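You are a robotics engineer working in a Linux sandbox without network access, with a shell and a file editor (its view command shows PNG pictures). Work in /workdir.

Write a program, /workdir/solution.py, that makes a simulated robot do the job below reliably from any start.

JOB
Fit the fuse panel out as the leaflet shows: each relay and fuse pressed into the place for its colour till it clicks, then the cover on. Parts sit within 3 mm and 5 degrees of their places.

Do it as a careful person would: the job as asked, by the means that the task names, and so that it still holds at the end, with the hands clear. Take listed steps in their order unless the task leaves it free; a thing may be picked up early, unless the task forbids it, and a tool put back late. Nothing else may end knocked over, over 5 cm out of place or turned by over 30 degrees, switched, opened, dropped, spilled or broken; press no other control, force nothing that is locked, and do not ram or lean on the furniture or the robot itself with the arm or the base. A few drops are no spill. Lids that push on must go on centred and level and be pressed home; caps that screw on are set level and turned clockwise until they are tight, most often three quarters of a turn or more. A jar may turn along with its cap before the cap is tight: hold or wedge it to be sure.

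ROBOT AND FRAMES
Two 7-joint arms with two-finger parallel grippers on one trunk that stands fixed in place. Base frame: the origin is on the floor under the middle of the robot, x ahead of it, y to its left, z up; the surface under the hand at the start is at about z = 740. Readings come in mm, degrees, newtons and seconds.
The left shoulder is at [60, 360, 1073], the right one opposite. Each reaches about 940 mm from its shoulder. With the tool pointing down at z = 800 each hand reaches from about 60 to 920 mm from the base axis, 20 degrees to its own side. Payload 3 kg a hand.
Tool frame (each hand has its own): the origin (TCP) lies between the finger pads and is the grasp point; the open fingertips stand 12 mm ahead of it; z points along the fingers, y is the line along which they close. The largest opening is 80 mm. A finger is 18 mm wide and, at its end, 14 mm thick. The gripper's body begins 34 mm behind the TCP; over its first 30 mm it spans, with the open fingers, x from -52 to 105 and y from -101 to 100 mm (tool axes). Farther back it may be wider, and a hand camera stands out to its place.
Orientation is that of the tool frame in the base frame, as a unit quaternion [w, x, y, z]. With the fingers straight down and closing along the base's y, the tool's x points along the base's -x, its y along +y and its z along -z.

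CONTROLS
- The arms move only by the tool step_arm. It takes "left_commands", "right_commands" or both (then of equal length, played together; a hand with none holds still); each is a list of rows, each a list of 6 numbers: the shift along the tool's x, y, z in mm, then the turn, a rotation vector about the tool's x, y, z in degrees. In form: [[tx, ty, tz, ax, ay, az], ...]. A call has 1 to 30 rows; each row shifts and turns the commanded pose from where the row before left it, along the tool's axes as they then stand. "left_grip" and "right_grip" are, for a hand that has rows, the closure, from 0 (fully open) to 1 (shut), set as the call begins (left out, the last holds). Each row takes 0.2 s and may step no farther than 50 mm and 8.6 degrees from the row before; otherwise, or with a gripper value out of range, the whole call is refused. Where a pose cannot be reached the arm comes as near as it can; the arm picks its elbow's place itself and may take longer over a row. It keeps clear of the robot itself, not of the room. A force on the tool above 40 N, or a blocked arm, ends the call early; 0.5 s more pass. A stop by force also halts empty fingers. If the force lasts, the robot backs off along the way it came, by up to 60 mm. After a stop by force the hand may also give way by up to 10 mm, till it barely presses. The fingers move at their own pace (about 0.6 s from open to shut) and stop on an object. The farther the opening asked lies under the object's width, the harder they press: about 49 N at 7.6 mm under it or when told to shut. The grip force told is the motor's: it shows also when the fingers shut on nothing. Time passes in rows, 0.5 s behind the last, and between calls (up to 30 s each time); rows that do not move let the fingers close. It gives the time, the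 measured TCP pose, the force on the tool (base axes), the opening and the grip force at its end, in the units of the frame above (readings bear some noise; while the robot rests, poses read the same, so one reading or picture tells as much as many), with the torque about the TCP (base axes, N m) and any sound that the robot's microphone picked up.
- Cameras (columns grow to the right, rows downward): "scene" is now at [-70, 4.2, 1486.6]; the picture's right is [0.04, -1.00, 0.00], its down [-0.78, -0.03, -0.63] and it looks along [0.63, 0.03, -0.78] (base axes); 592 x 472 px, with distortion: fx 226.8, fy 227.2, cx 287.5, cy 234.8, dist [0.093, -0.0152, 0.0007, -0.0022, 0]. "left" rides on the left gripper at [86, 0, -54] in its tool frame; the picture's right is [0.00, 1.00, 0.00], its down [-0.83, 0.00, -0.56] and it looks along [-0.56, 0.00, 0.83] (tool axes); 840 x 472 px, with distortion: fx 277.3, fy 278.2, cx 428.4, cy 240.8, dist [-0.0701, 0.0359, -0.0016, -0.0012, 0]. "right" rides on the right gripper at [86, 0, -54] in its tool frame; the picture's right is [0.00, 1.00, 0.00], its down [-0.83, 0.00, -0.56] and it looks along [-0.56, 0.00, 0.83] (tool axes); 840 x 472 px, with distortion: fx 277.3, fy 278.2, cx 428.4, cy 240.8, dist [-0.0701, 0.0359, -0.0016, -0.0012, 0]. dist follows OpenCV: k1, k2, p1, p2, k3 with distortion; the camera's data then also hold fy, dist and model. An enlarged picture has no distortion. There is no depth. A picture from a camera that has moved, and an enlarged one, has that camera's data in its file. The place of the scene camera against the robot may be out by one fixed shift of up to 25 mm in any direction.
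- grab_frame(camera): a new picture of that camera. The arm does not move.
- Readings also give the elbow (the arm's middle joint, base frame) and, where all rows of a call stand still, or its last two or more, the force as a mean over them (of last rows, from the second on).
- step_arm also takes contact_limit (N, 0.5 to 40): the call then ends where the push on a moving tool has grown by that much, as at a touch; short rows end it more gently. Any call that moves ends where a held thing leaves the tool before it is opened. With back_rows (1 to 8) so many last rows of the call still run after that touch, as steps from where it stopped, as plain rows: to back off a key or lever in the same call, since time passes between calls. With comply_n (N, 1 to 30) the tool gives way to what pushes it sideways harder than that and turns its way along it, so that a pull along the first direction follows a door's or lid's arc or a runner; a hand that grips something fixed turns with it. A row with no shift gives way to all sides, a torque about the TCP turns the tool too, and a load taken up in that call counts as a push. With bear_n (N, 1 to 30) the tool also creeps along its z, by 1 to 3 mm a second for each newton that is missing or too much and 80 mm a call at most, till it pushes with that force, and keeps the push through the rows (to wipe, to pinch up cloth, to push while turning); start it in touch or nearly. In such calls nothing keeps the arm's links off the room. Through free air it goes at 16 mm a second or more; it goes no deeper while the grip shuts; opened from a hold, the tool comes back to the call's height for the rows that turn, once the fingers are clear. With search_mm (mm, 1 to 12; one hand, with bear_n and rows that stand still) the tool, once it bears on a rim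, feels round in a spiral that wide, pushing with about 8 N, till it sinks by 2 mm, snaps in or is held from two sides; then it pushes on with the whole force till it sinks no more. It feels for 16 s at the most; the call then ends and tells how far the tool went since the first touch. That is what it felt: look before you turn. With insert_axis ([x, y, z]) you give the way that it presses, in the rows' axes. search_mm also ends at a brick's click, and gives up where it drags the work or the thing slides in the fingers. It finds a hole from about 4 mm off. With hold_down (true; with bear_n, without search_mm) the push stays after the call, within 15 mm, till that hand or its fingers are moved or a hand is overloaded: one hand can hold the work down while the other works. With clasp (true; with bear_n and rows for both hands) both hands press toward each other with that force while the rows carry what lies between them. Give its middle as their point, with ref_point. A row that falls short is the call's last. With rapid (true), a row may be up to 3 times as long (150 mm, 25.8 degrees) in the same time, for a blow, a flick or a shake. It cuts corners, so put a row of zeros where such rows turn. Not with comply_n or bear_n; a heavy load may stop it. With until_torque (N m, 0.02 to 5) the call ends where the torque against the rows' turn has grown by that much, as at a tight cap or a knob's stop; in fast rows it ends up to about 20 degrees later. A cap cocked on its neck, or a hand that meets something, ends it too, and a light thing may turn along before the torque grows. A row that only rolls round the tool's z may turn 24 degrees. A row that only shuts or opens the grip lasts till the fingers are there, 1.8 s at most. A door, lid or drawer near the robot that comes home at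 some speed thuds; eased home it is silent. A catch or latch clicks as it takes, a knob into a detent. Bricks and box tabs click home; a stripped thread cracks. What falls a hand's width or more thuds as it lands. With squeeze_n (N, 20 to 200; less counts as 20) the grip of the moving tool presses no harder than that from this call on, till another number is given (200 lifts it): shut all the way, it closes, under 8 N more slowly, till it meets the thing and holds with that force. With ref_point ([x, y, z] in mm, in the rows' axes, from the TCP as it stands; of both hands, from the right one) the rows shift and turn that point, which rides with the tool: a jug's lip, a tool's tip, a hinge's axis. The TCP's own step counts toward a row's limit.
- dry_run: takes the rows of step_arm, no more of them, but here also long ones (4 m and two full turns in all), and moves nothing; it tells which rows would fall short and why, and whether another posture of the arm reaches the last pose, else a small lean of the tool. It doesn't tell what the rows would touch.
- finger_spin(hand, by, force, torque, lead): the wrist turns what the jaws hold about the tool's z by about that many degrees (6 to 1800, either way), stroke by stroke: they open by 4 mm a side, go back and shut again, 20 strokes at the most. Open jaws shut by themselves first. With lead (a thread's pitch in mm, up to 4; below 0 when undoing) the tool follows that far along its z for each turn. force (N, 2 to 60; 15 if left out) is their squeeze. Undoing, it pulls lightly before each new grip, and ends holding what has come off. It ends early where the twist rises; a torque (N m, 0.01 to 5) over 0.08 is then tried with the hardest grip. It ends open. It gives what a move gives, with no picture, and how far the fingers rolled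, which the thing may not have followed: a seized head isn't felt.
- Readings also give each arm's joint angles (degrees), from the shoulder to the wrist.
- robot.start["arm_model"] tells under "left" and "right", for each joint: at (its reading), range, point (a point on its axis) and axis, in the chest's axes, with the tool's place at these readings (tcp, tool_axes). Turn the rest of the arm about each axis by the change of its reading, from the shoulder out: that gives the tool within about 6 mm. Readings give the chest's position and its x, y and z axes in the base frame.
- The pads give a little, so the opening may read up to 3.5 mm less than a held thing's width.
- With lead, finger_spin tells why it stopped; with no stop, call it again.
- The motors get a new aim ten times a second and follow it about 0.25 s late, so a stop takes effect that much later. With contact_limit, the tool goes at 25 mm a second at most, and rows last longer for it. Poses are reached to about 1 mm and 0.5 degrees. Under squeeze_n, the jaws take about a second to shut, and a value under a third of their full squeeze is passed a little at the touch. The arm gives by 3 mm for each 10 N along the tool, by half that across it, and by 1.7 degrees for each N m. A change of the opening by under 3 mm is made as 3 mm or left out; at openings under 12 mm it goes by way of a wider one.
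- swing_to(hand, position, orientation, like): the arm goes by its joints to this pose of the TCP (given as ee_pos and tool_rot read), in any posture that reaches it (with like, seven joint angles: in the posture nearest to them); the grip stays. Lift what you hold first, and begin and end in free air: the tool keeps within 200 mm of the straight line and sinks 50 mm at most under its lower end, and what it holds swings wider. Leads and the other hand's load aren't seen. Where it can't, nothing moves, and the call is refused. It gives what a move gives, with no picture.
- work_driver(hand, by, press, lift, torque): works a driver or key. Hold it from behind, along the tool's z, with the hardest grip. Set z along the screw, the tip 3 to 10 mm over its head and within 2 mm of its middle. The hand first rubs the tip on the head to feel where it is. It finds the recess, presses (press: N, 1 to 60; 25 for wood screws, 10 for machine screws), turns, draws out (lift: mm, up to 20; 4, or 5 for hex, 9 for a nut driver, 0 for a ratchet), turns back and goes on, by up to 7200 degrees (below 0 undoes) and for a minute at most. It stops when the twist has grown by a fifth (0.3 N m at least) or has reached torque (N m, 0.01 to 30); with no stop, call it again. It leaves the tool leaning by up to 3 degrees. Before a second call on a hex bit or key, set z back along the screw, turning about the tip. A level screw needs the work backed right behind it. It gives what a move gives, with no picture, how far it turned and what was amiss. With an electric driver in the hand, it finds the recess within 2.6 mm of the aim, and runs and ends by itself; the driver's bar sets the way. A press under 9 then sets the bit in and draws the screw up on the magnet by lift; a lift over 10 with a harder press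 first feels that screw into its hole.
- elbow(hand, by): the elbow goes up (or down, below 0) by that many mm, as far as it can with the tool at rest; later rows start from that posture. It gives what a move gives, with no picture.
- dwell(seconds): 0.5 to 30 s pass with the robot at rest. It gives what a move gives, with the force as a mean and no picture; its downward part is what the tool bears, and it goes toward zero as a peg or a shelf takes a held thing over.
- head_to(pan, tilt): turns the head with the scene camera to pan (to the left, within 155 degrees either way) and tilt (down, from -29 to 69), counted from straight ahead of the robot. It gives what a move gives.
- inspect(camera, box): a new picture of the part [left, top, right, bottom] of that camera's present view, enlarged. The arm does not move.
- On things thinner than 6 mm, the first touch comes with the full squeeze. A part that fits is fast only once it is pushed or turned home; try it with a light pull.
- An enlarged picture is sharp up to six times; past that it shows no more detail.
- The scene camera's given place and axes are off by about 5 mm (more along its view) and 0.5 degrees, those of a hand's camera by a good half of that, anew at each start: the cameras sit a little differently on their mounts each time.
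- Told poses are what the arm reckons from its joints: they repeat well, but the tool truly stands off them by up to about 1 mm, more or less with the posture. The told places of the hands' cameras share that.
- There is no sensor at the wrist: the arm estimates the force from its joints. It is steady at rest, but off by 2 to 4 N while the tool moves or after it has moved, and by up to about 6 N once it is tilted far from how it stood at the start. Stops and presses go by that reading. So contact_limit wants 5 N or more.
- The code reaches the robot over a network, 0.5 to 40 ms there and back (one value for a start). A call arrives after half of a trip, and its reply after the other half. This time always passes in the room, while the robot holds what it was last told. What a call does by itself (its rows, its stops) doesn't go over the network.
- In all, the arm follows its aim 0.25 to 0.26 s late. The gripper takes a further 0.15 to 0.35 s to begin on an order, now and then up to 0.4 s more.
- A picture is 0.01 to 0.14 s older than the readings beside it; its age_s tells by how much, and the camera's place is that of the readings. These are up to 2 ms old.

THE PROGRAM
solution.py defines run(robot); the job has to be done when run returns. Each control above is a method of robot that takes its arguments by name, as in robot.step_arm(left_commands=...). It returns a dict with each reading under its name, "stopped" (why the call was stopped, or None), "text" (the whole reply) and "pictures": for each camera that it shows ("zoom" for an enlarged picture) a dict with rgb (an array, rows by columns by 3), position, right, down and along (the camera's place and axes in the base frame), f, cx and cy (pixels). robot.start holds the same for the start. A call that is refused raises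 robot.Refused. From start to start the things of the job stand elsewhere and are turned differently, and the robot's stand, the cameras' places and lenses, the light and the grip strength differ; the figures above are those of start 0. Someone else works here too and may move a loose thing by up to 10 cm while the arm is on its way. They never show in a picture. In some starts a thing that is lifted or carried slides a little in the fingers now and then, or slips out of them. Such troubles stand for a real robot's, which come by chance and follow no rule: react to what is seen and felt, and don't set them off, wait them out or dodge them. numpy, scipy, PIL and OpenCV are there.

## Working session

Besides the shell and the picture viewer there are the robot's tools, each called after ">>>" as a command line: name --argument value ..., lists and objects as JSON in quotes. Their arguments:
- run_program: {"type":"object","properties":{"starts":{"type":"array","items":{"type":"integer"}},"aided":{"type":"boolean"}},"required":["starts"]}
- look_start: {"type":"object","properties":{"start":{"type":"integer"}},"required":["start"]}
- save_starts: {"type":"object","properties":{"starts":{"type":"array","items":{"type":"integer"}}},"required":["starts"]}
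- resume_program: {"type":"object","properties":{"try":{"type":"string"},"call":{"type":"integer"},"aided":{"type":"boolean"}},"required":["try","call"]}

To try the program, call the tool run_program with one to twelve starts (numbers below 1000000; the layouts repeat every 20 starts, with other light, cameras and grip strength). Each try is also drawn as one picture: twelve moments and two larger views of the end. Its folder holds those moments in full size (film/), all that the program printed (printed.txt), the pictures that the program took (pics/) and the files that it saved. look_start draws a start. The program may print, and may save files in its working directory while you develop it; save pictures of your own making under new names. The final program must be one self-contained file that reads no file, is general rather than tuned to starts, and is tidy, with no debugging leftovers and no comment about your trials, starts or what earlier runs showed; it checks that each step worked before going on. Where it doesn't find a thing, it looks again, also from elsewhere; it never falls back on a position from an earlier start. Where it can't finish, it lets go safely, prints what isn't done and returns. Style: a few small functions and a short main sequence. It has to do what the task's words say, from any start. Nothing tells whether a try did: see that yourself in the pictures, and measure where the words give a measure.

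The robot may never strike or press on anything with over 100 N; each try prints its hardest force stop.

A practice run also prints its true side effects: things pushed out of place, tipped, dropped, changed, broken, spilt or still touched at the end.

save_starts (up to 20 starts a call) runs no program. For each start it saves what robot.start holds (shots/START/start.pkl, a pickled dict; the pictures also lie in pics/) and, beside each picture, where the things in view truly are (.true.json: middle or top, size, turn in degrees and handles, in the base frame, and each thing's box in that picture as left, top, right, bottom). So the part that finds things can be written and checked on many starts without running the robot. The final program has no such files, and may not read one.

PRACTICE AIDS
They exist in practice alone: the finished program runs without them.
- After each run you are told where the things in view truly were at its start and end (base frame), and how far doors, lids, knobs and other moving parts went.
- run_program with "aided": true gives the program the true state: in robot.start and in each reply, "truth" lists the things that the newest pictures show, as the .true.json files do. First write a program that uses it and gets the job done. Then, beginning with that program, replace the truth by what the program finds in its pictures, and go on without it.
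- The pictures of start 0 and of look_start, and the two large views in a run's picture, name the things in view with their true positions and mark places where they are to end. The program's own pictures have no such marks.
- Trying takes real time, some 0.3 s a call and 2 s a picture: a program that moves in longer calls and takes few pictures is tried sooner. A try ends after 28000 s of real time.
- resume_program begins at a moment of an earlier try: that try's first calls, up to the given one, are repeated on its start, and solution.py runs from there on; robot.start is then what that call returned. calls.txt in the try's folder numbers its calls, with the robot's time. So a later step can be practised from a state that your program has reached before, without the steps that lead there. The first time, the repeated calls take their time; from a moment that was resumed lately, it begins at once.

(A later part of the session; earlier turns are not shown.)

```bash
cd /workdir && sed -n 480,960p solution.py
```

```text
    seen = [(view, pose) for view in views for pose in handles(view, scene.table + COVER_HEIGHT)]
    fits = [fit(views, COVER, around(pose, 3), [4, 4, 1, 0, 0, 5], [6, 4, 3, 2, 2]) for _, pose in seen]
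    if expected is not None:
        fits += [fit(views, COVER, [guess], [4, 4, 3, 2, 2, 3], [6, 4, 3, 2, 1.5, 1.5])
                 for guess in around(expected, 4, (X, Y, Z))]
        grid = [expected @ shift(x, y, 4) for x in range(-84, 85, 14) for y in range(-42, 43, 14)]
        seen.append((views[0], fit(views, COVER, grid, [8, 8, 6, 6, 5, 6], [10, 8, 6, 4, 3, 2]).pose))
    cover = best_of(filter(possible, fits), 0.55)
    if cover is not None and norm(cover[2, :2]) < np.radians(2):
        return cover
    fits += [fit_tilted_cover(views, view, pose, scene.table + height)
             for view, pose in seen for height in (50, 61, 72, 83)]
    return best_of(filter(possible, fits), 0.39)


def resting(kind, face, place, floor, yaws):
    """Poses of a part that rests with this face on a floor."""
    return [shift(*place[:2], floor - lowest(Body(face, kind.shape.boxes))) @ turn(yaw * Z) @ face for yaw in yaws]


def by_colour(found, view, colour, kind):
    """A fit of a part, marked down where its upper face lacks the colour."""
    points = apply(found.pose, np.array(list(itertools.product((-0.42, -0.15, 0.15, 0.42), repeat=3))) * kind.size)
    upper = points[np.argsort(-points[:, 2])[:16]]
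    share = np.isin(colour_labels(toned(view, view.sample(view.project(upper[None])))), lookalikes(colour)).mean()
    return Fit(found.pose, found.score * share, found.evidence * share)


def patches(mask, scale):
    """The middle pixels of those patches in a mask that are about as large as a part."""
    depth = cv2.distanceTransform(morph(mask, cv2.MORPH_CLOSE, 3), cv2.DIST_L2, 5)
    depth = cv2.GaussianBlur(depth, (0, 0), 2 * scale)
    while depth.max() > 3 * scale:
        _, deepest, _, pixel = cv2.minMaxLoc(depth)
        cv2.circle(depth, pixel, int(deepest + 12 * scale), 0, cv2.FILLED)
        if deepest < 20 * scale:
            yield pixel


def sightings(view, scene):
    """For each patch with the colour of a part: the colour, the kind and the patch's place.

    A white patch counts only beside brass pins, and a wood-coloured one only off the strips.
    """
    scale = view.f / (view.eye[2] - scene.table)
    labels = np.where(silhouette(view, view.screens), -1, colour_labels(toned(view)))
    warm = np.isin(labels, WARM)
    brass = warm > morph(morph(warm, cv2.MORPH_OPEN, int(12 * scale)), cv2.MORPH_DILATE, int(6 * scale))
    from_brass = cv2.distanceTransform(1 - morph(brass, cv2.MORPH_OPEN, 2), cv2.DIST_L2, 5) / scale
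    labels[warm & silhouette(view, scene.strips)] = -1
    for colour, kind in {slot.colour: slot.kind for slot in scene.slots}.items():
        for pixel in patches(labels == COLOURS.index(colour), scale):
            places = (view.at_height(pixel, z) for z in np.arange(scene.table + 80, scene.table, -2))
            place = next(at for at in places if at[2] < scene.floor_at(at) + 0.8 * kind.size[1])
            if scene.on_bench(place) and (colour != 'white' or from_brass[pixel[::-1]] < 30):
                yield colour, kind, place


def rough_fit(view, colour, kind, place, floor):
    """Fits a part to a patch of its colour, lying flat or else on any face."""
    fits = []
    for face in (FLAT, ON_SIDE, ON_HEAD, UPRIGHT):
        height = resting(kind, face, place, floor, [0])[0][2, 3] + 3
        guesses = resting(kind, face, view.at_height(view.project(place), height), floor, range(0, 360, 20))
        fits.append(by_colour(fit([view], kind.rough, guesses, [6, 6, 1.5, 4, 4, 15], [8, 6, 4, 3, 2, 2]),
                              view, colour, kind))
        if fits[-1].score > 0.7:
            break
    return max(fits, key=lambda found: found.score * found.evidence)


def face_up(part):
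    """A part is the same after half a turn about its pins: of both poses, the one with y upward."""
    return part if part.pose[2, 1] > 0 else part._replace(pose=part.pose @ turn(180 * Z))


def find_parts(views, scene):
    """The loose parts: for each colour the clearest finds, as many as there are slots left for them."""
    finds = []
    for view in views:
        for colour, kind, place in sightings(view, scene):
            known = any(score > 0.6 and norm(place_of(part.pose) - place) < 14 for part, score in finds)
            if not known and view.shows(place[None], 20)[0]:
                found = rough_fit(view, colour, kind, place, scene.floor_at(place))
                finds.append((face_up(Part(colour, kind, found.pose)), found.score))
    parts, wanted = [], [lookalikes(slot.colour) for slot in scene.open_slots()]
    for part, score in sorted(finds, key=lambda find: -find[1]):
        new = all(distance(part.pose, other.pose) > 17 for other in parts)
        if score > 0.25 and new and lookalikes(part.colour) in wanted:
            parts.append(part)
            wanted.remove(lookalikes(part.colour))
    return parts


def close_fit(views, kind, guesses, freedom):
    """Fits a part's plain outline first, then its whole shape with the chamfers."""
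    pose = fit(views, kind.rough, guesses, freedom, [7, 5, 4, 3, 2, 2, 1.5]).pose
    return fit(views, kind.shape, around(pose, 1.2, (X, Y, Z)), freedom, [2, 1.2, 0.8, 0.5, 0.5])


def fit_lying(view, part, floor):
    """The part's pose if a close view shows it lying flat about where it was seen, else None."""
    yaws = heading(part.pose[:, 2]) + np.arange(0, 360, 90)
    poses = resting(part.kind, FLAT, place_of(part.pose), floor, yaws)
    guesses = [guess for pose in poses for guess in around(pose, 3)]
    found = close_fit([view], part.kind, guesses, [4, 4, 0.7, 0.7, 0.7, 8])
    return best_of([by_colour(found, view, part.colour, part.kind)], 0.66)


def patch_middle(views, part):
    """Where the rays meet that go through the patch of a part's colour in each view."""
    across = []
    for view in views:
        expected = view.project(place_of(part.pose))
        mask = np.isin(colour_labels(toned(view)), lookalikes(part.colour)) & ~silhouette(view, view.screens)
        mask = morph(mask, cv2.MORPH_OPEN, int(4 * view.scale(place_of(part.pose))))
        pixel = min(cv2.connectedComponentsWithStats(mask)[3][1:], key=lambda at: norm(at - expected), default=expected)
        ray = view.at_height(pixel, 0) - view.eye
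        across.append(np.eye(3) - np.outer(ray, ray) / (ray @ ray))
    return np.linalg.solve(sum(across), sum(each @ view.eye for each, view in zip(across, views)))


def fit_anyhow(views, part):
    """The part's pose, however it leans or stands, from two close views; None if it is not there."""
    places = [place_of(part.pose) + 2 * Z, patch_middle(views, part)]
    places = places[:1 + (3 < norm(places[1] - places[0]) < 45)]
    leans = [turn(16 * np.array([np.cos(way), np.sin(way), 0])) for way in np.arange(5) * 0.4 * np.pi]
    fits = []
    for place, face in itertools.product(places, (FLAT, ON_SIDE, ON_HEAD, UPRIGHT)):
        guesses = [shift(place) @ turn(yaw * Z) @ lean @ face for yaw in range(0, 360, 20) for lean in leans]
        found = close_fit(views, part.kind, guesses, [6, 6, 6, 15, 15, 15])
        fits.append(by_colour(found, views[0], part.colour, part.kind))
    return best_of(fits, 0.3)


def fit_held(views, shape, expected):
    """A held thing's pose from views in the tool frame, or None. It may have slid or swung between the pads."""
    def merit(found):
        return found.score - distance(found.pose, expected) / 100 - angle(found.pose, expected) / 500

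    guesses = [nudge(expected, np.array([x, 0, z, 0, swing, 0]))
               for x, z, swing in itertools.product(range(-6, 7, 3), range(-3, 10, 3), range(-16, 17, 8))]
    fits = [fit(views, shape, [guess], [4, 0.7, 4, 0.7, 6, 0.7], [3, 2, 1.2, 0.8, 0.5, 0.5]) for guess in guesses]
    best = max(fits, key=merit)
    return best.pose if best.score > 0.42 else None


def true_colour(view, part):
    """Tells a part's colour from its lookalikes, by the pixels of its case that are free of glare."""
    case = silhouette(view, [Body(part.pose, [box(part.kind.size - 1.5)])]) & ~silhouette(view, view.screens)
    labels = colour_labels(toned(view))[case & (view.rgb.max(2) < 248)]
    votes = {label: np.sum(labels == label) for label in lookalikes(part.colour)}
    return COLOURS[max(votes, key=votes.get)] if max(votes.values()) > 50 else part.colour


def calibrated_camera(picture, gap):
    """The camera's pose in the tool frame, from a picture of the fingers; None if they are unclear."""
    pads = Shape(both_fingers(FINGER_EDGES, gap), [box((1, 1, 1), -100 * Z)], 1)
    guesses = [shift(step) for step in itertools.product((-4, 0, 4), repeat=3)]
    found = fit([View(picture, CAMERA)], pads, guesses, [5, 5, 5, 0.3, 0.3, 0.3], [5, 3, 2, 1, 0.6, 0.4])
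    return inv(found.pose) @ CAMERA if found.score > 0.7 else None


class Scene:
    """What is known about the bench."""

    def __init__(self):
        self.panel = self.leaflet = self.cover = None
        self.slots, self.strips, self.loose, self.seated = [], [], [], {}

    @property
    def table(self):
        return self.panel[2, 3] - PANEL_HEIGHT

    @property
    def cover_seat(self):
        return self.panel @ shift((COVER_HEIGHT - LEDGE_DEPTH) * Z) @ turn(90 * Z)

    def cover_seats(self):
        """The cover fits either way round."""
        return [self.cover_seat @ turn(yaw * Z) for yaw in (0, 180)]

    def forget(self, part):
        self.loose = [other for other in self.loose if other is not part]

    def open_slots(self):
        return [slot for number, slot in enumerate(self.slots) if number not in self.seated]

    def seat(self, slot):
        """A slot's part as it sits when it is home."""
        middle = slot.socket + (slot.kind.size[2] / 2 - SOCKET_DEPTH) * Z
        return Part(slot.colour, slot.kind, self.panel @ shift(middle) @ DOWN)

    def on_bench(self, place):
        offset = (place - place_of(self.panel))[:2]
        return all(BENCH[0] < offset) and all(offset < BENCH[1])

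    def on_panel(self, part):
        return part.pose[2, 3] > self.table + 26 and distance(part.pose, self.panel) < 130

    def floor_at(self, place):
        """The height of the bench, or of what stands on it, at a place."""
        tops = [self.table]
        lids = [] if self.cover is None else [Body(self.cover, [LID])]
        for pose, boxes in [Body(self.panel, PANEL.boxes), *self.strips, *lids]:
            local = apply(inv(pose), place)[:2]
            tops += [pose[2, 3] + high[2] for low, high in boxes if all(low[:2] < local) and all(local < high[:2])]
        return max(tops)

    def obstacles(self, but=None):
        """Everything that stands on the bench, but for one loose part or the cover."""
        bodies = [Body(self.panel, PANEL.boxes), *self.strips]
        bodies += [body_of(part) for part in [*self.loose, *self.seated.values()] if part is not but]
        return bodies + [Body(pose, shape.boxes) for pose, shape in ((self.leaflet, LEAFLET), (self.cover, COVER))
                         if pose is not None and pose is not but]


# ---------------------------------------------------------------- the arms

class Trouble(Exception):
    """A step did not work; looking again and trying anew may help."""


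Wrist = namedtuple('Wrist', 'stretch bend roll')


class Arm:
    """One arm with its gripper and camera. Both arms share the latest readings."""

    UPPER_ARM, FOREARM, FOREARM_OFFSET, WRIST, FLANGE = 327, 393, 12, 88, 207
    STRETCH, ROLL_RANGE = 708, (-203, 113)
    PARK_JOINTS = [-16, -30, -2, 158, -1, 52, -17]

    def __init__(self, robot, readings, name):
        self.robot, self.readings, self.name = robot, readings, name
        self.side = 1 if name == 'left' else -1
        self.shoulder = np.add(readings['chest position'], readings['arm_model'][name]['point'][0])
        self.park = shift(400, 470 * self.side, 1010) @ DOWN
        self.aim, self.camera = self.pose, CAMERA
        self.other = None
        self.haven = None  # where the hand may set down what it holds
        self.tried = []  # where it has gripped or let go for the step in hand

    @property
    def pose(self):
        rotation = Rotation.from_quat(np.roll(self.readings[self.name + '_tool_rot'], -1))
        return shift(self.readings[self.name + '_ee_pos']) @ turn(rotation.as_rotvec(degrees=True))

    @property
    def gap(self):
        return self.readings[self.name + '_finger_gap']

    @property
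    def force(self):
        return np.array(self.readings[self.name + '_wrist_force'])

    @property
    def clicked(self):
        return 'snap' in self.readings['text'] or 'click' in self.readings['text']

    def wrist(self, pose):
        """For a tool pose, elbow up: the wrist's distance from the shoulder and its last two joints' angles."""
        x, z = pose[:3, 0], pose[:3, 2]
        flange = place_of(pose) - self.FLANGE * z - self.shoulder
        outward = flange - (flange @ z) * z
        outward /= norm(outward)
        roll = self.side * np.degrees(np.arctan2(np.cross(outward, x) @ z, -outward @ x))
        wrist = flange - self.WRIST * outward
        stretch = norm(wrist)
        cosine = (self.FOREARM ** 2 + stretch ** 2 - self.UPPER_ARM ** 2) / (2 * self.FOREARM * stretch)
        forearm_dip = np.arccos(min(cosine, 1)) - np.arcsin(wrist[2] / stretch)
        tool_dip = np.arctan2(-z[2], z[:2] @ wrist[:2] / norm(wrist[:2]))
        return Wrist(stretch, np.degrees(tool_dip - forearm_dip) - self.FOREARM_OFFSET, wrapped(roll + 45) - 45)

    def reaches(self, pose, least_bend=-20):
        stretch, bend, roll = self.wrist(pose)
        return (260 < stretch < self.STRETCH and bend > least_bend and self.ROLL_RANGE[0] < roll < self.ROLL_RANGE[1]
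                and self.side * pose[1, 3] > -220)

    def has_tried(self, pose):
        """How often the hand has been at about this pose for the step in hand."""
        return sum(distance(pose, tried) < 8 and angle(pose, tried) < 10 for tried in self.tried)

    def between(self, start, goal, step):
        """Poses along a straight line, rolling the way round that the last joint allows."""
        axis = np.cross(start[:3, 2], goal[:3, 2])
        lean = axis / (norm(axis) + 1e-9) * np.degrees(np.arctan2(norm(axis), start[:3, 2] @ goal[:3, 2]))
        twist = rotation_of(inv(turn(lean) @ start) @ goal)[2]
        twist += 360 * round((self.side * (self.wrist(start).roll - self.wrist(goal).roll) - twist) / 360)
        count = int(max(distance(start, goal) / step, np.hypot(norm(lean), twist) / min(step / 5, 8))) + 1
        whole = np.r_[place_of(goal) - place_of(start), lean]
        return [nudge(start, whole * share) @ turn(twist * share * Z) for share in np.arange(1, count + 1) / count]

    def play(self, poses, step=45, opening=None, **options):
        """Moves through the poses in straight lines. Returns why the move was stopped, or None."""
        path = [self.aim]
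        for pose in poses:
            path += self.between(path[-1], pose, step)
        steps = [inv(a) @ b for a, b in zip(path, path[1:])]
        rows = [np.r_[place_of(each), rotation_of(each)].round(4).tolist() for each in steps]
        if opening is not None:
            options[self.name + '_grip'] = float(1 - opening / 80)
        for first in range(0, len(rows), 30):
            self.readings.update(self.robot.step_arm(**{self.name + '_commands': rows[first:first + 30]}, **options))
            if self.readings['stopped']:
                self.aim = self.pose
                return self.readings['stopped']
        self.aim = path[-1]
        return None

    def move(self, *poses, **options):
        """A move through free air, which has to arrive."""
        for route in (poses, poses[-1:], poses[-1:]):
            if self.play(route, **options):
                raise Trouble(f"the {self.name} arm was stopped: {self.readings['stopped']}")
            if distance(self.pose, self.aim) < 1.6 and angle(self.pose, self.aim) < 1:
                return
            self.aim = self.pose
        if distance(self.pose, poses[-1]) > 4 or angle(self.pose, poses[-1]) > 3:
            raise Trouble(f'the {self.name} arm fell short of its aim')

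    def grip(self, opening):
        self.play([self.aim], opening=opening)

    @property
    def parked(self):
        return distance(self.pose, self.park) < 5 and angle(self.pose, self.park) < 5

    def rest(self):
        """Parks the hand at its own side, and brings the elbow back up if it has wandered."""
        if not self.parked:
            self.move(self.park)
        if max(abs(self.readings[self.name + '_joint angles'][joint]) for joint in (2, 4)) > 25:
            self.readings.update(self.robot.swing_to(hand=self.name, position=place_of(self.park).tolist(),
                                                     orientation=[0, 0, 1, 0], like=self.PARK_JOINTS))

    def picture(self, target, radius):
        """An enlarged picture of what lies within a radius of a point."""
        local = apply(inv(self.pose @ self.camera), target)
        half = np.clip(LENS_F * radius / local[2], 40, 230) * PICTURE_SIZE / PICTURE_SIZE[1]
        middle = np.clip(LENS_CENTRE + LENS_F * local[:2] / local[2], half, PICTURE_SIZE - half)
        window = np.r_[middle - half, middle + half].astype(int).tolist()
        return self.robot.inspect(camera=self.name, box=window)['pictures']['zoom']

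    def view(self, target, radius, screens=()):
        """A view in the base frame, taken once the arm has come to rest."""
        self.readings.update(self.robot.dwell(seconds=0.5))
        return View(self.picture(target, radius), self.pose @ self.camera, [fingers(self.pose, self.gap), *screens])

    def own_view(self, target, radius):
        """A view in the tool frame, of a point given in it."""
        return View(self.picture(apply(self.pose, target), radius), self.camera, [fingers(np.eye(4), self.gap + 1)])

    def viewpoint(self, target, height, back):
        """The tool pose that puts the camera at a height over the target, as far back from it as need be."""
        for setback in range(back, back + 400, 20):
            tool = DOWN @ turn((22 - np.degrees(np.arctan2(setback, height))) * Y)
            tool = shift(target + height * Z - setback * X - apply(tool, place_of(CAMERA))) @ tool
            if self.wrist(tool).stretch < self.STRETCH - 30:
                break
        return tool

    def view_from(self, target, height, radius, back=0, screens=()):
        self.move(self.viewpoint(target, height, back), opening=80)
        return self.view(target, radius, screens)

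    def calibrate(self):
        """Finds where the camera sits on its mount, from its view of the fingers."""
        for opening in (30, 42, 22, 36):
            self.grip(opening)
            camera = calibrated_camera(self.picture(place_of(self.pose), 26), self.gap)
            if camera is not None:
                self.camera = camera
                return


# ---------------------------------------------------------------- choosing grasps

FINGERTIP = 12.5
Grasp = namedtuple('Grasp', 'cost purpose arm pose width opening', defaults=[80])

# In a part's frame, the tool pose that holds it by its head, in line with its pins.
HEAD_GRIP = shift(-FINGERTIP * Z)


def side_grip(kind):
    """In a part's frame, the tool pose that holds it across its width and leaves its head free."""
    return shift(0, 10 if kind is FUSE else 8.5, 7.5) @ frame(Z, -Y)


def pinches(pose, extent, top, depths, skews=(0,)):
    """Tool poses that close along a level axis of a thing from above: (cost, axis, pose, width) for each.

    extent is the thing's bounding box, depths tell how far under the top the fingertips may go, and skews
    by how many degrees the fingers may be turned off the axis.
    """
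    for axis, skew in itertools.product(np.flatnonzero(np.abs(pose[2, :3]) < 0.55), skews):
        closing = apply(turn(skew * Z), pose[:3, axis])
        down = closing[2] * closing - Z
        down /= norm(down)
        spread = (apply(pose, corners(extent)) - place_of(pose)) @ closing
        middle = place_of(pose) + spread.mean() * closing
        for side, lean, depth, aside in itertools.product((1, -1), range(-44, 45, 11), depths, (0, -6, 6)):
            upright = shift(middle + (top - middle[2]) / down[2] * down) @ frame(np.cross(side * closing, down), down)
            overhang = FINGERTIP * np.cos(np.radians(lean)) + 9.5 * abs(np.sin(np.radians(lean)))
            cost = abs(lean) / 5 + abs(aside) / 2 + (depths[0] - depth) + (skew != 0) * (20 + abs(aside))
            yield cost, axis, upright @ shift(aside, 0, depth - overhang) @ turn(lean * Y), np.ptp(spread)


def strain(arm, pose):
    """A cost for stretching far, straightening the wrist or reaching across."""
    stretch, bend, _ = arm.wrist(pose)
    return max(stretch - 670, 0) / 6 + max(6 - bend, 0) / 3 + max(-arm.side * pose[1, 3], 0) / 40


def best_grasp(grasps, obstacles, table, drawback=lambda grasp: 0):
    """The grasp that costs least once reach and room are counted in, with the opening that suits it; or None."""
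    best = None
    for grasp in sorted(grasps, key=lambda grasp: grasp.cost):
        cost, _, arm, pose, width, _ = grasp
        if best and cost >= best.cost:
            break
        if pose[2, 2] > -0.65 or not arm.reaches(pose) or lowest(hand(pose, width)) < table + 0.5:
            continue
        room, opening = max((min(clearance(hand(pose, width + 2 * play), obstacles), play - 1), width + 2 * play)
                            for play in (6, 4, 2.5))
        cost += strain(arm, pose) + 1.5 * (5 - room) ** 2 + 8 * arm.has_tried(pose)
        if room > -0.5 and (not best or cost < best.cost):
            found = grasp._replace(cost=cost + drawback(grasp), opening=opening)
            best = found if not best or found.cost < best.cost else best
    return best


def direct_grasps(fitters, part):
    """Grasps by which one of the fitters can press the part in, or its other arm can pass the part to it."""
    for arm in fitters:
        for way_round in (0, 180):
            yield Grasp(0, 'press', arm, part.pose @ turn(way_round * Z) @ HEAD_GRIP, part.kind.size[1])
        for cost, offset in ((0, 0 * Y), (3, 2 * Y), (6, -3 * Z)):
            yield Grasp(cost, 'pass', arm.other, part.pose @ shift(offset) @ side_grip(part.kind), part.kind.size[0])


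def moving_grasps(arms, part):
    """Grasps that serve only to lay the part down elsewhere. Pins that point up may be gripped alone."""
    kind = part.kind
    extent = box(kind.size) + np.outer([0, 1], (kind.tip - kind.size[2] / 2) * Z)
    height = kind.size[np.argmax(np.abs(part.pose[2, :3]))]
    shares = [1, 0.7, 0.45] + [0.15, -0.1] * int(part.pose[2, 2] > 0.7)
    depths, skews = min(height - 2, 17) * np.array(shares), (0, -22, 22, 45, 90)
    for cost, axis, tool, width in pinches(part.pose, extent, part.pose[2, 3] + height / 2, depths, skews):
        yield from (Grasp(10 + cost + 8 * (axis == 2), 'move', arm, tool, width) for arm in arms)


def choose_grasp(arms, fitters, part, scene, at_hand=None):
    """The best grasp on a loose part, or None. The arm that is already at hand is favoured."""
    def drawback(grasp):
        return 50 * (grasp.purpose == 'move' and not laying(grasp, part)[1])

    surroundings = Body(shift(place_of(part.pose)), [box((330, 330, 600))])
    obstacles = [body for body in scene.obstacles(but=part) if clearance(surroundings, [body]) < 0]
    grasps = [grasp._replace(cost=grasp.cost + 6 * (grasp.arm is not at_hand))
              for grasp in (*direct_grasps(fitters, part), *moving_grasps(arms, part))]
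    return best_grasp(grasps, obstacles, scene.table, drawback)


def laying(grasp, part):
    """The tool pose that lays a grasped part on a floor through the origin, and whether it will come to lie flat."""
    held = inv(grasp.pose) @ part.pose
    face = FLAT if held[2, 1] < 0 else FLAT @ turn(180 * Z)
    tools = [face @ inv(nudge(held, np.r_[0, 0, 0, lean * Y])) for lean in (0, 15, -15, 30, -30)]
    for tool in [*tools, DOWN]:
        part_low, hand_low = lowest(Body(tool @ held, part.kind.shape.boxes)), lowest(hand(tool, grasp.width + 8))
        if hand_low > part_low - 2.5 or tool is DOWN:
            return shift((1.5 - min(part_low, hand_low)) * Z) @ tool, tool is not DOWN


def free_spots(arm, scene, obstacles):
    """Clear places on the bench before the panel, the handiest first."""
    spots = [np.array([x, y, scene.table]) for x in scene.panel[0, 3] - np.arange(115, 300, 30)
             for y in range(-420, 421, 30)]
    spots.sort(key=lambda spot: norm(spot[:2] - (scene.panel[0, 3] - 115, 60 * arm.side)))
```

```bash
cd /workdir && sed -n 960,1430p solution.py
```

```text
    spots.sort(key=lambda spot: norm(spot[:2] - (scene.panel[0, 3] - 115, 60 * arm.side)))
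    return (spot for spot in spots if clearance(Body(shift(spot), [box((90, 90, 200))]), obstacles) > 0)


def laying_place(grasp, fitters, part, scene):
    """Where to let go of a grasped part so that it can be passed on: the tool's pose, and the part as it will lie."""
    arm, tool, obstacles = grasp.arm, laying(grasp, part)[0], scene.obstacles(but=part)
    yaws = (180, 150, 210, 120, 240, 90, 270, 60, 300, 0)
    for spot, yaw in itertools.product(free_spots(arm, scene, obstacles), yaws):
        place = shift(spot) @ turn(yaw * Z)
        lying = part._replace(pose=place @ shift(part.kind.size[1] / 2 * Z) @ FLAT)
        pose = place @ tool
        if (arm.reaches(pose, least_bend=6) and not arm.has_tried(pose)
                and clearance(hand(pose, grasp.width + 12), obstacles) > 6
                and best_grasp(direct_grasps(fitters, lying), obstacles, scene.table)):
            return pose, lying
    raise Trouble('there is no room to lay a part down')


def cover_grasps(arms, scene, seat):
    """Grasps on the cover's handle by which it can be brought to this seat."""
    for cost, axis, tool, width in pinches(scene.cover, HANDLE, scene.cover[2, 3] + HANDLE[1, 2], (15.5,)):
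        last = seat @ inv(scene.cover) @ tool
        for arm in arms:
            if arm.reaches(last) and clearance(hand(last, width), [Body(scene.leaflet, LEAFLET.boxes)]) > 5:
                twist = abs(arm.wrist(last).roll - arm.wrist(tool).roll)
                yield Grasp(cost + 6 * (axis == 0) + strain(arm, last) + twist / 90, 'cover', arm, tool, width + 1)


def choose_cover_grasp(arms, scene):
    """The best grasp on the cover, and the cover's seat for the way round that suits it."""
    obstacles = [*scene.obstacles(but=scene.cover), Body(scene.cover, [LID])]
    options = [(best_grasp(cover_grasps(arms, scene, seat), obstacles, scene.table), seat)
               for seat in scene.cover_seats()]
    if not any(grasp for grasp, _ in options):
        raise Trouble('no grasp fits the cover')
    return min(options, key=lambda option: option[0].cost if option[0] else np.inf)


# ---------------------------------------------------------------- looking round

def locate_panel(arms):
    """Finds the panel from afar and then measures it from close by."""
    for x, y in ((650, 50), (650, -50), (500, 250), (500, -250), (800, 200), (800, -200)):
        arm = arms[y < 0]
        panel = find_panel(arm.view_from(np.array([x, y, 740]), 400, 210), 740)
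        if panel is not None:
            view = arm.view_from(place_of(panel), 210, 75)
            panel = best_of([fit([view], PANEL, around(panel, 3), [5, 5, 8, 0, 0, 2], [5, 3, 2, 1, 1, 0.7])], 0.6)
        arm.rest()
        if panel is not None:
            return panel
    raise Trouble('the panel was not found')


def survey(arms, scene, attempt=0):
    """Looks over the whole bench, from other places at each attempt, and notes where things are."""
    views, (back, aside) = [], ((0, 0), (120, -70), (50, 60), (180, -120))[attempt % 4]
    seated = [body_of(part) for part in scene.seated.values()]
    for arm in arms:
        for ahead in (-180, 130):
            target = np.array([scene.panel[0, 3] + ahead, scene.panel[1, 3] + arm.side * (260 + aside), scene.table])
            views.append(arm.view_from(target, 400, 205, back if ahead > 0 else back // 3, seated))
        arm.rest()
    leaflet = find_leaflet(views, scene.table)
    scene.leaflet = scene.leaflet if leaflet is None else leaflet
    if scene.leaflet is None:
        raise Trouble('the leaflet was not found')
    for view in views:
        view.screens.append(Body(scene.leaflet, LEAFLET.boxes))
    scene.slots = scene.slots or read_slots(arms, scene, attempt)
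    scene.strips = find_strips(views, scene.table)
    scene.cover = find_cover(views, scene)
    scene.loose = find_parts(views, scene)


def read_slots(arms, scene, attempt):
    drawing = apply(scene.leaflet, DRAWING_MIDDLE)
    arm = arms[int(drawing[1] < 0)]
    slots = read_leaflet(arm.view_from(drawing, 230 + 25 * (attempt % 4), 65, back=200), scene.leaflet)
    arm.rest()
    if slots is None:
        raise Trouble('the leaflet could not be read')
    return slots


# ---------------------------------------------------------------- handling the parts

CARRYING = 28  # mm a row, with a thing in the hand


def route(scene, start, goal=None):
    """The poses on a low way over the bench: up, back from the leaflet, across, forward and down."""
    def way_out(pose):
        raised = shift(max(scene.table + 75 - lowest(hand(pose, 40)), scene.table + 108 - pose[2, 3], 0) * Z) @ pose
        return [raised, shift(min(scene.panel[0, 3] - pose[0, 3], 0) * X) @ raised]

    poses = [start] + way_out(start) + ([] if goal is None else way_out(goal)[::-1] + [goal])
    return [pose for before, pose in zip(poses, poses[1:]) if not np.allclose(before, pose)] or poses[-1:]


def travel(arm, scene, goal, **options):
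    arm.move(*route(scene, arm.aim, goal), **options)


def withdraw(arm, scene):
    if scene.panel is not None:
        arm.move(*route(scene, arm.aim), arm.park)
    arm.rest()


def look_closely(arm, scene, part):
    """Measures a loose part from where the hand hovers, and from one side too unless it lies flat."""
    views = [arm.view(place_of(part.pose), 42)]
    pose = fit_lying(views[0], part, scene.floor_at(place_of(part.pose)))
    if pose is None:
        aside = arm.aim[:3, 1] * (-1 if arm.aim[0, 1] > 0 else 1)
        arm.move(shift(60 * aside + 20 * Z) @ arm.aim)
        views.append(arm.view(place_of(part.pose), 42))
        pose = fit_anyhow(views, part)
    if pose is None:
        raise Trouble(f'the {part.colour} {part.kind.name} is not where it was')
    seen = face_up(part._replace(pose=pose))
    seen = seen._replace(colour=true_colour(views[0], seen))
    scene.forget(part)
    scene.loose.append(seen)
    return seen


def approach(arms, fitters, scene, part):
    """Hovers over a loose part and measures it with the arm that is to take it. Returns the part and the grasp.

    A part on the panel is viewed from the front, where the seated ones hide least of it.
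    """
    looked = None
    for _ in range(4):
        grasp = choose_grasp(arms, fitters, part, scene, looked)
        if grasp is None and looked:
            break
        arm = grasp.arm if grasp else arms[int(part.pose[1, 3] < 0)]
        from_front = grasp is None or (arm is not looked and scene.on_panel(part))
        hover = arm.viewpoint(place_of(part.pose), 180, 80) if from_front else grasp.pose @ shift(-75 * Z)
        if not arm.other.parked:
            withdraw(arm.other, scene)
        opening = grasp.opening if grasp else 80
        if distance(arm.aim, hover) > 90 or angle(arm.aim, hover) > 15:
            travel(arm, scene, hover, opening=opening)
        elif distance(arm.aim, hover) > 10:
            arm.move(hover, opening=opening)
        if arm is looked:
            return part, grasp
        part, looked = look_closely(arm, scene, part), arm
    raise Trouble(f'no grasp fits the {part.colour} {part.kind.name}')


def creep(arm, *poses, slack=2.5):
    """Goes the last of a way gently. A touch stops it, which is no matter within slack of the end."""
    stopped = arm.play(poses, step=5, contact_limit=12)
    if stopped and distance(arm.pose, poses[-1]) > slack:
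        raise Trouble(f'the {arm.name} hand did not get to its aim: {stopped}')


def take(grasp):
    """Goes down to a grasp, closes the fingers and checks that they hold the right width."""
    arm = grasp.arm
    arm.tried.append(grasp.pose)
    arm.move(grasp.pose @ shift(-22 * Z), opening=grasp.opening, step=20)
    creep(arm, grasp.pose, slack=8 if grasp.purpose == 'cover' else 2.5)
    arm.grip(0)
    if not (6 if grasp.purpose == 'move' else grasp.width - 3.6) < arm.gap < grasp.width + 1.5:
        raise Trouble(f'the fingers closed on {arm.gap} mm instead of {grasp.width:.0f} mm')
    arm.haven = grasp.pose


def release(arm, play=12):
    """Opens the fingers and draws them back."""
    arm.grip(min(arm.gap + 1 + play, 80))
    arm.haven = None
    arm.move(arm.aim @ shift(-50 * Z))


def pick_up(grasp, part, scene):
    take(grasp)
    scene.forget(part)
    grasp.arm.move(shift(30 * Z) @ grasp.arm.aim, step=15)


def set_down(arm, pose, scene):
    """Carries what the hand holds to a pose, and lowers it there till it touches."""
    arm.tried.append(pose)
    travel(arm, scene, shift(15 * Z) @ pose, step=CARRYING)
    arm.play([pose], step=4, contact_limit=8)


def next_part(arms, fitters, scene, colour):
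    """Hovers over a part of this colour and returns it with its grasp. One that lies badly is first laid elsewhere.

    A part that has fallen onto the panel comes first, as it may be in the way.
    """
    for _ in range(5):
        alike = [part for part in scene.loose if lookalikes(part.colour) == lookalikes(colour)]
        if not alike:
            break
        first = min(alike, key=lambda part: (part.colour != colour, not scene.on_panel(part)))
        part, grasp = approach(arms, fitters, scene, first)
        if part.colour != colour:
            continue
        if grasp.purpose != 'move':
            return part, grasp
        pose, lying = laying_place(grasp, fitters, part, scene)
        pick_up(grasp, part, scene)
        set_down(grasp.arm, pose, scene)
        release(grasp.arm)
        scene.loose.insert(0, lying)
    raise Trouble(f'no {colour} part could be taken up')


def held_pose(views, shape, expected):
    held = fit_held(views, shape, expected)
    if held is None:
        raise Trouble('what was taken up is not in the fingers as it should be')
    return held


def hand_over(giver, held, kind, scene):
    """Passes the held part to the other hand, which takes it by its head."""
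    taker, way_round = giver.other, turn(90 * (1 - giver.side) * Z)
    meeting = shift(max(scene.panel[0, 3] - 150, 470), 0, scene.table + 100) @ turn(45 * giver.side * X) @ DOWN
    travel(giver, scene, meeting @ way_round @ inv(held), step=CARRYING)
    held = held_pose([giver.own_view(place_of(held), 28)], kind.shape, held)
    opening = kind.size[1] + (13 if kind is FUSE else 9)
    poses = [giver.pose @ held @ way_round @ HEAD_GRIP @ shift(-short * Z) for short in (0, 1.5, 3, 4.5)]
    pose = next((pose for pose in poses if clearance(hand(pose, opening), [hand(giver.pose, giver.gap)]) > 1), None)
    if pose is None:
        raise Trouble(f'the {kind.name} has slid too far to be passed on')
    taker.move(pose @ shift(-70 * Z), opening=opening)
    take(Grasp(0, 'press', taker, pose, kind.size[1], opening))
    spot = next(free_spots(taker, scene, scene.obstacles()), place_of(giver.haven))
    taker.haven = shift(spot + kind.tip * Z) @ DOWN @ HEAD_GRIP
    release(giver, 14)
    giver.rest()


# ---------------------------------------------------------------- pressing things home

STIFFNESS, SIDE_PUSH = 2.3, 10
EFFORTS = [(push, way) for push in (28, 35, 37, 46) for way in (0 * X, X, -X, Y, -Y) for _ in range(2)]


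def line_up(arm, goal, height):
    """Brings the tool down to a height over the goal in small steps, each making up for the last one's miss."""
    for above in (height + 5, height + 2.5, height):
        arm.play([arm.aim @ inv(arm.pose) @ shift(above * Z) @ goal])


def press_home(arm, foot, seat, mouth):
    """Pushes the held thing down until it clicks, and tells whether it did.

    Its foot, a point in the tool frame, is steered toward the seat, and wiggled once it sinks no more. Where it
    bears hard while still more than mouth over the seat, it has missed the opening.
    """
    rest, stage, heights = arm.force, 1, []
    while stage < len(EFFORTS) and len(heights) < 80:
        effort, wiggle = EFFORTS[stage]
        force, miss = arm.force - rest, seat - apply(arm.pose, foot)
        lag, push = place_of(arm.aim) - place_of(arm.pose), max(force[2], 0)
        heights.append(-miss[2])
        stage += push > effort - 7 and np.ptp(heights[-3:]) < 0.3
        if arm.gap < 3 or heights[-1] < -2.5 or (push > 20 and heights[-1] > mouth):
            return False
        sink, load = np.clip((effort - norm(arm.force)) / STIFFNESS, -1, 2.5), min(push / 12, 1)
        wanted = np.clip((miss + wiggle) * push / 2, -SIDE_PUSH, SIDE_PUSH)
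        skew = (lag + force / STIFFNESS) / (abs(lag[2]) + 3)
        aside = (1 - load) * miss + load * ((wanted + force) / STIFFNESS + skew * sink)
        arm.play([shift(*aside[:2], -sink) @ arm.aim])
        if arm.clicked:
            return True
    return False


def ease_off(arm):
    """Takes the load off the arm, so that the hand stays put when its fingers open."""
    arm.play([arm.pose])


def sight_panel(arm, views, load, scene):
    """The panel's pose as views in the tool frame show it, past the body that the hand holds."""
    seated = [Body(inv(arm.pose) @ part.pose, part.kind.shape.boxes) for part in scene.seated.values()]
    for view in views:
        view.screens += [load, *seated]
    guesses = [inv(arm.pose) @ guess for guess in around(scene.panel, 2)]
    found = best_of([fit(views, PANEL, guesses, [3, 3, 3, 0.3, 0.3, 0.7], [4, 3, 2, 1, 0.7, 0.5])], 0.4)
    return scene.panel if found is None else arm.pose @ found


def bring_in(arm, hover, slot, scene):
    """Brings the held part over its socket from the panel's front, low, so that it cannot fall far."""
    over = shift(4 * Z) @ hover
    before = shift(-(85 + slot.socket[0]) * scene.panel[:3, 0]) @ over
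    travel(arm, scene, shift(25 * Z) @ before, step=CARRYING)
    creep(arm, before, over, hover)


def insert(arm, slot, scene):
    """Sights the held part onto its socket and presses it in."""
    kind, held = slot.kind, inv(HEAD_GRIP)
    pins = kind.tip - kind.size[2] / 2
    for attempt in range(3):
        hover = shift((pins + SOCKET_DEPTH + 5) * Z) @ scene.seat(slot).pose @ inv(held)
        if attempt == 0:
            bring_in(arm, hover, slot, scene)
        else:
            arm.move(hover, step=8)
        views = [arm.own_view(place_of(held), 25), arm.own_view(apply(held, 8 * Z), 45)]
        held = held_pose(views[:1], kind.end_on, held)
        seat = sight_panel(arm, views, Body(held, kind.shape.boxes), scene) @ inv(scene.panel) @ scene.seat(slot).pose
        goal, foot = seat @ inv(held), kind.size[2] / 2 * Z
        if clearance(hand(goal, kind.size[1]), scene.obstacles()) < 0:
            raise Trouble(f'the {kind.name} has slid too far to be pressed in')
        line_up(arm, goal, pins + 0.5)
        if press_home(arm, apply(held, foot), apply(seat, foot), SOCKET_DEPTH + 2.5):
            return
    raise Trouble(f'the {slot.colour} {kind.name} did not click home')


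def fit_part(arms, number, scene):
    """Fetches the part for a slot and presses it in, unless it proves to be home already."""
    slot = scene.slots[number]
    seat = scene.seat(slot)
    fitters = [arm for arm in arms if arm.reaches(seat.pose @ HEAD_GRIP)]
    part, grasp = next_part(arms, fitters, scene, slot.colour)
    arm = grasp.arm
    if distance(part.pose, seat.pose) > 3:
        pick_up(grasp, part, scene)
        if grasp.purpose == 'pass':
            hand_over(arm, inv(grasp.pose) @ part.pose, slot.kind, scene)
            arm = arm.other
        insert(arm, slot, scene)
    scene.forget(part)
    scene.seated[number] = seat
    arm.tried, arm.other.tried = [], []
    ease_off(arm)
    release(arm, 5)
    withdraw(arm, scene)


# ---------------------------------------------------------------- the cover

def take_cover(arms, scene):
    """Takes the cover by its handle. Returns the arm, the cover's pose in its tool frame, and the cover's seat."""
    grasp, seat = choose_cover_grasp(arms, scene)
    arm = grasp.arm
    travel(arm, scene, grasp.pose @ shift(-90 * Z), opening=60)
    view = arm.view(place_of(scene.cover), 110)
    cover = best_of([fit([view], COVER, around(scene.cover, 4), [4, 4, 0.5, 0, 0, 3], [5, 3, 2, 1.5, 1, 1])], 0.35)
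    if cover is None:
        raise Trouble('the cover is not where it was')
    take(grasp._replace(pose=cover @ inv(scene.cover) @ grasp.pose))
    scene.cover = None
    return arm, inv(arm.pose) @ cover, seat


def set_cover(arm, held, seat, scene):
    """Sights the held cover onto the panel and presses it down over the lip; tells whether it reached the ledge."""
    views = [arm.own_view(place_of(held), radius) for radius in (110, 35)]
    held = held_pose(views, HELD_COVER, held)
    goal = sight_panel(arm, views, Body(held, [HANDLE]), scene) @ inv(scene.panel) @ seat @ inv(held)
    arm.move(shift(16 * Z) @ goal, step=8)
    line_up(arm, goal, 6)
    arm.play([arm.aim], bear_n=25, search_mm=4)
    arm.aim = arm.pose
    arm.play([shift(-10 * Z) @ arm.aim], step=4)
    ease_off(arm)
    return arm.pose[2, 3] < goal[2, 3] + 1.2


def put_cover_on(arms, scene):
    arm, held, seat = take_cover(arms, scene)
    hover = shift(40 * Z) @ seat @ inv(held)
    arm.move(shift((scene.table + 72 - lowest(Body(arm.aim @ held, [LID]))) * Z) @ arm.aim, step=12)
    travel(arm, scene, hover, step=CARRYING)
    for _ in range(3):
        if set_cover(arm, held, seat, scene):
            release(arm)
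            withdraw(arm, scene)
            return
        arm.move(shift(30 * Z) @ arm.aim, hover, step=8)
    raise Trouble('the cover did not go down onto its ledge')


def sight_cover(arms, scene):
    """Measures the cover from two sides: where it was last seen, or else on the panel."""
    for expected in [pose for pose in (scene.cover, scene.cover_seat) if pose is not None]:
        arm = arms[int(expected[1, 3] < 0)]
        views = [arm.view_from(place_of(expected) + 45 * arm.side * Y, 250, 115)]
        arm.move(shift(-70, -90 * arm.side, 0) @ arm.aim)
        views.append(arm.view(place_of(expected), 115))
        arm.rest()
        cover = find_cover(views, scene, expected)
        if cover is not None:
            return cover
    raise Trouble('the cover was not found')


def fit_cover(arms, scene):
    """Puts the cover on, anew if need be, till it is seen to sit square on the panel."""
    scene.cover = sight_cover(arms, scene)
    for _ in range(3):
        put_cover_on(arms, scene)
        scene.cover = sight_cover(arms, scene)
        if any(distance(scene.cover, seat) < 4 and angle(scene.cover, seat) < 2.5 for seat in scene.cover_seats()):
            return
    raise Trouble('the cover does not sit square')


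# ---------------------------------------------------------------- the job

SETBACKS = 16


def get_ready(robot):
    readings = dict(robot.start)
    arms = [Arm(robot, readings, name) for name in ('left', 'right')]
    arms[0].other, arms[1].other = arms[::-1]
    return arms


def work(arms, scene, attempt):
    """Does what is left of the job."""
    for arm in arms:
        if arm.camera is CAMERA:
            arm.rest()
            arm.calibrate()
    if scene.panel is None:
        scene.panel = locate_panel(arms)
    survey(arms, scene, attempt)
    for number, slot in enumerate(scene.slots):
        if number not in scene.seated:
            fit_part(arms, number, scene)
    fit_cover(arms, scene)


def let_go(arms, scene):
    """Frees both hands and parks them. What a hand still holds is set down first."""
    for arm in sorted(arms, key=lambda arm: arm.haven is not None):
        arm.aim = arm.pose
        regardless = suppress(Trouble, arm.robot.Refused)
        if arm.haven is not None and arm.gap > 3:
            with regardless:
                set_down(arm, arm.haven, scene)
        if not arm.parked:
            with regardless:
                release(arm)
        with regardless:
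            withdraw(arm, scene)


def run(robot):
    arms, scene = get_ready(robot), Scene()
    for attempt in range(SETBACKS):
        try:
            work(arms, scene, attempt)
            return
        except (Trouble, robot.Refused) as trouble:
            print(f'Setback: {trouble}.')
        finally:
            let_go(arms, scene)
    left = [f'{slot.colour} {slot.kind.name}' for slot in scene.open_slots()] if scene.slots else ['all parts']
    print('Not fitted: ' + ', '.join([*left, 'the cover']) + '.')
```

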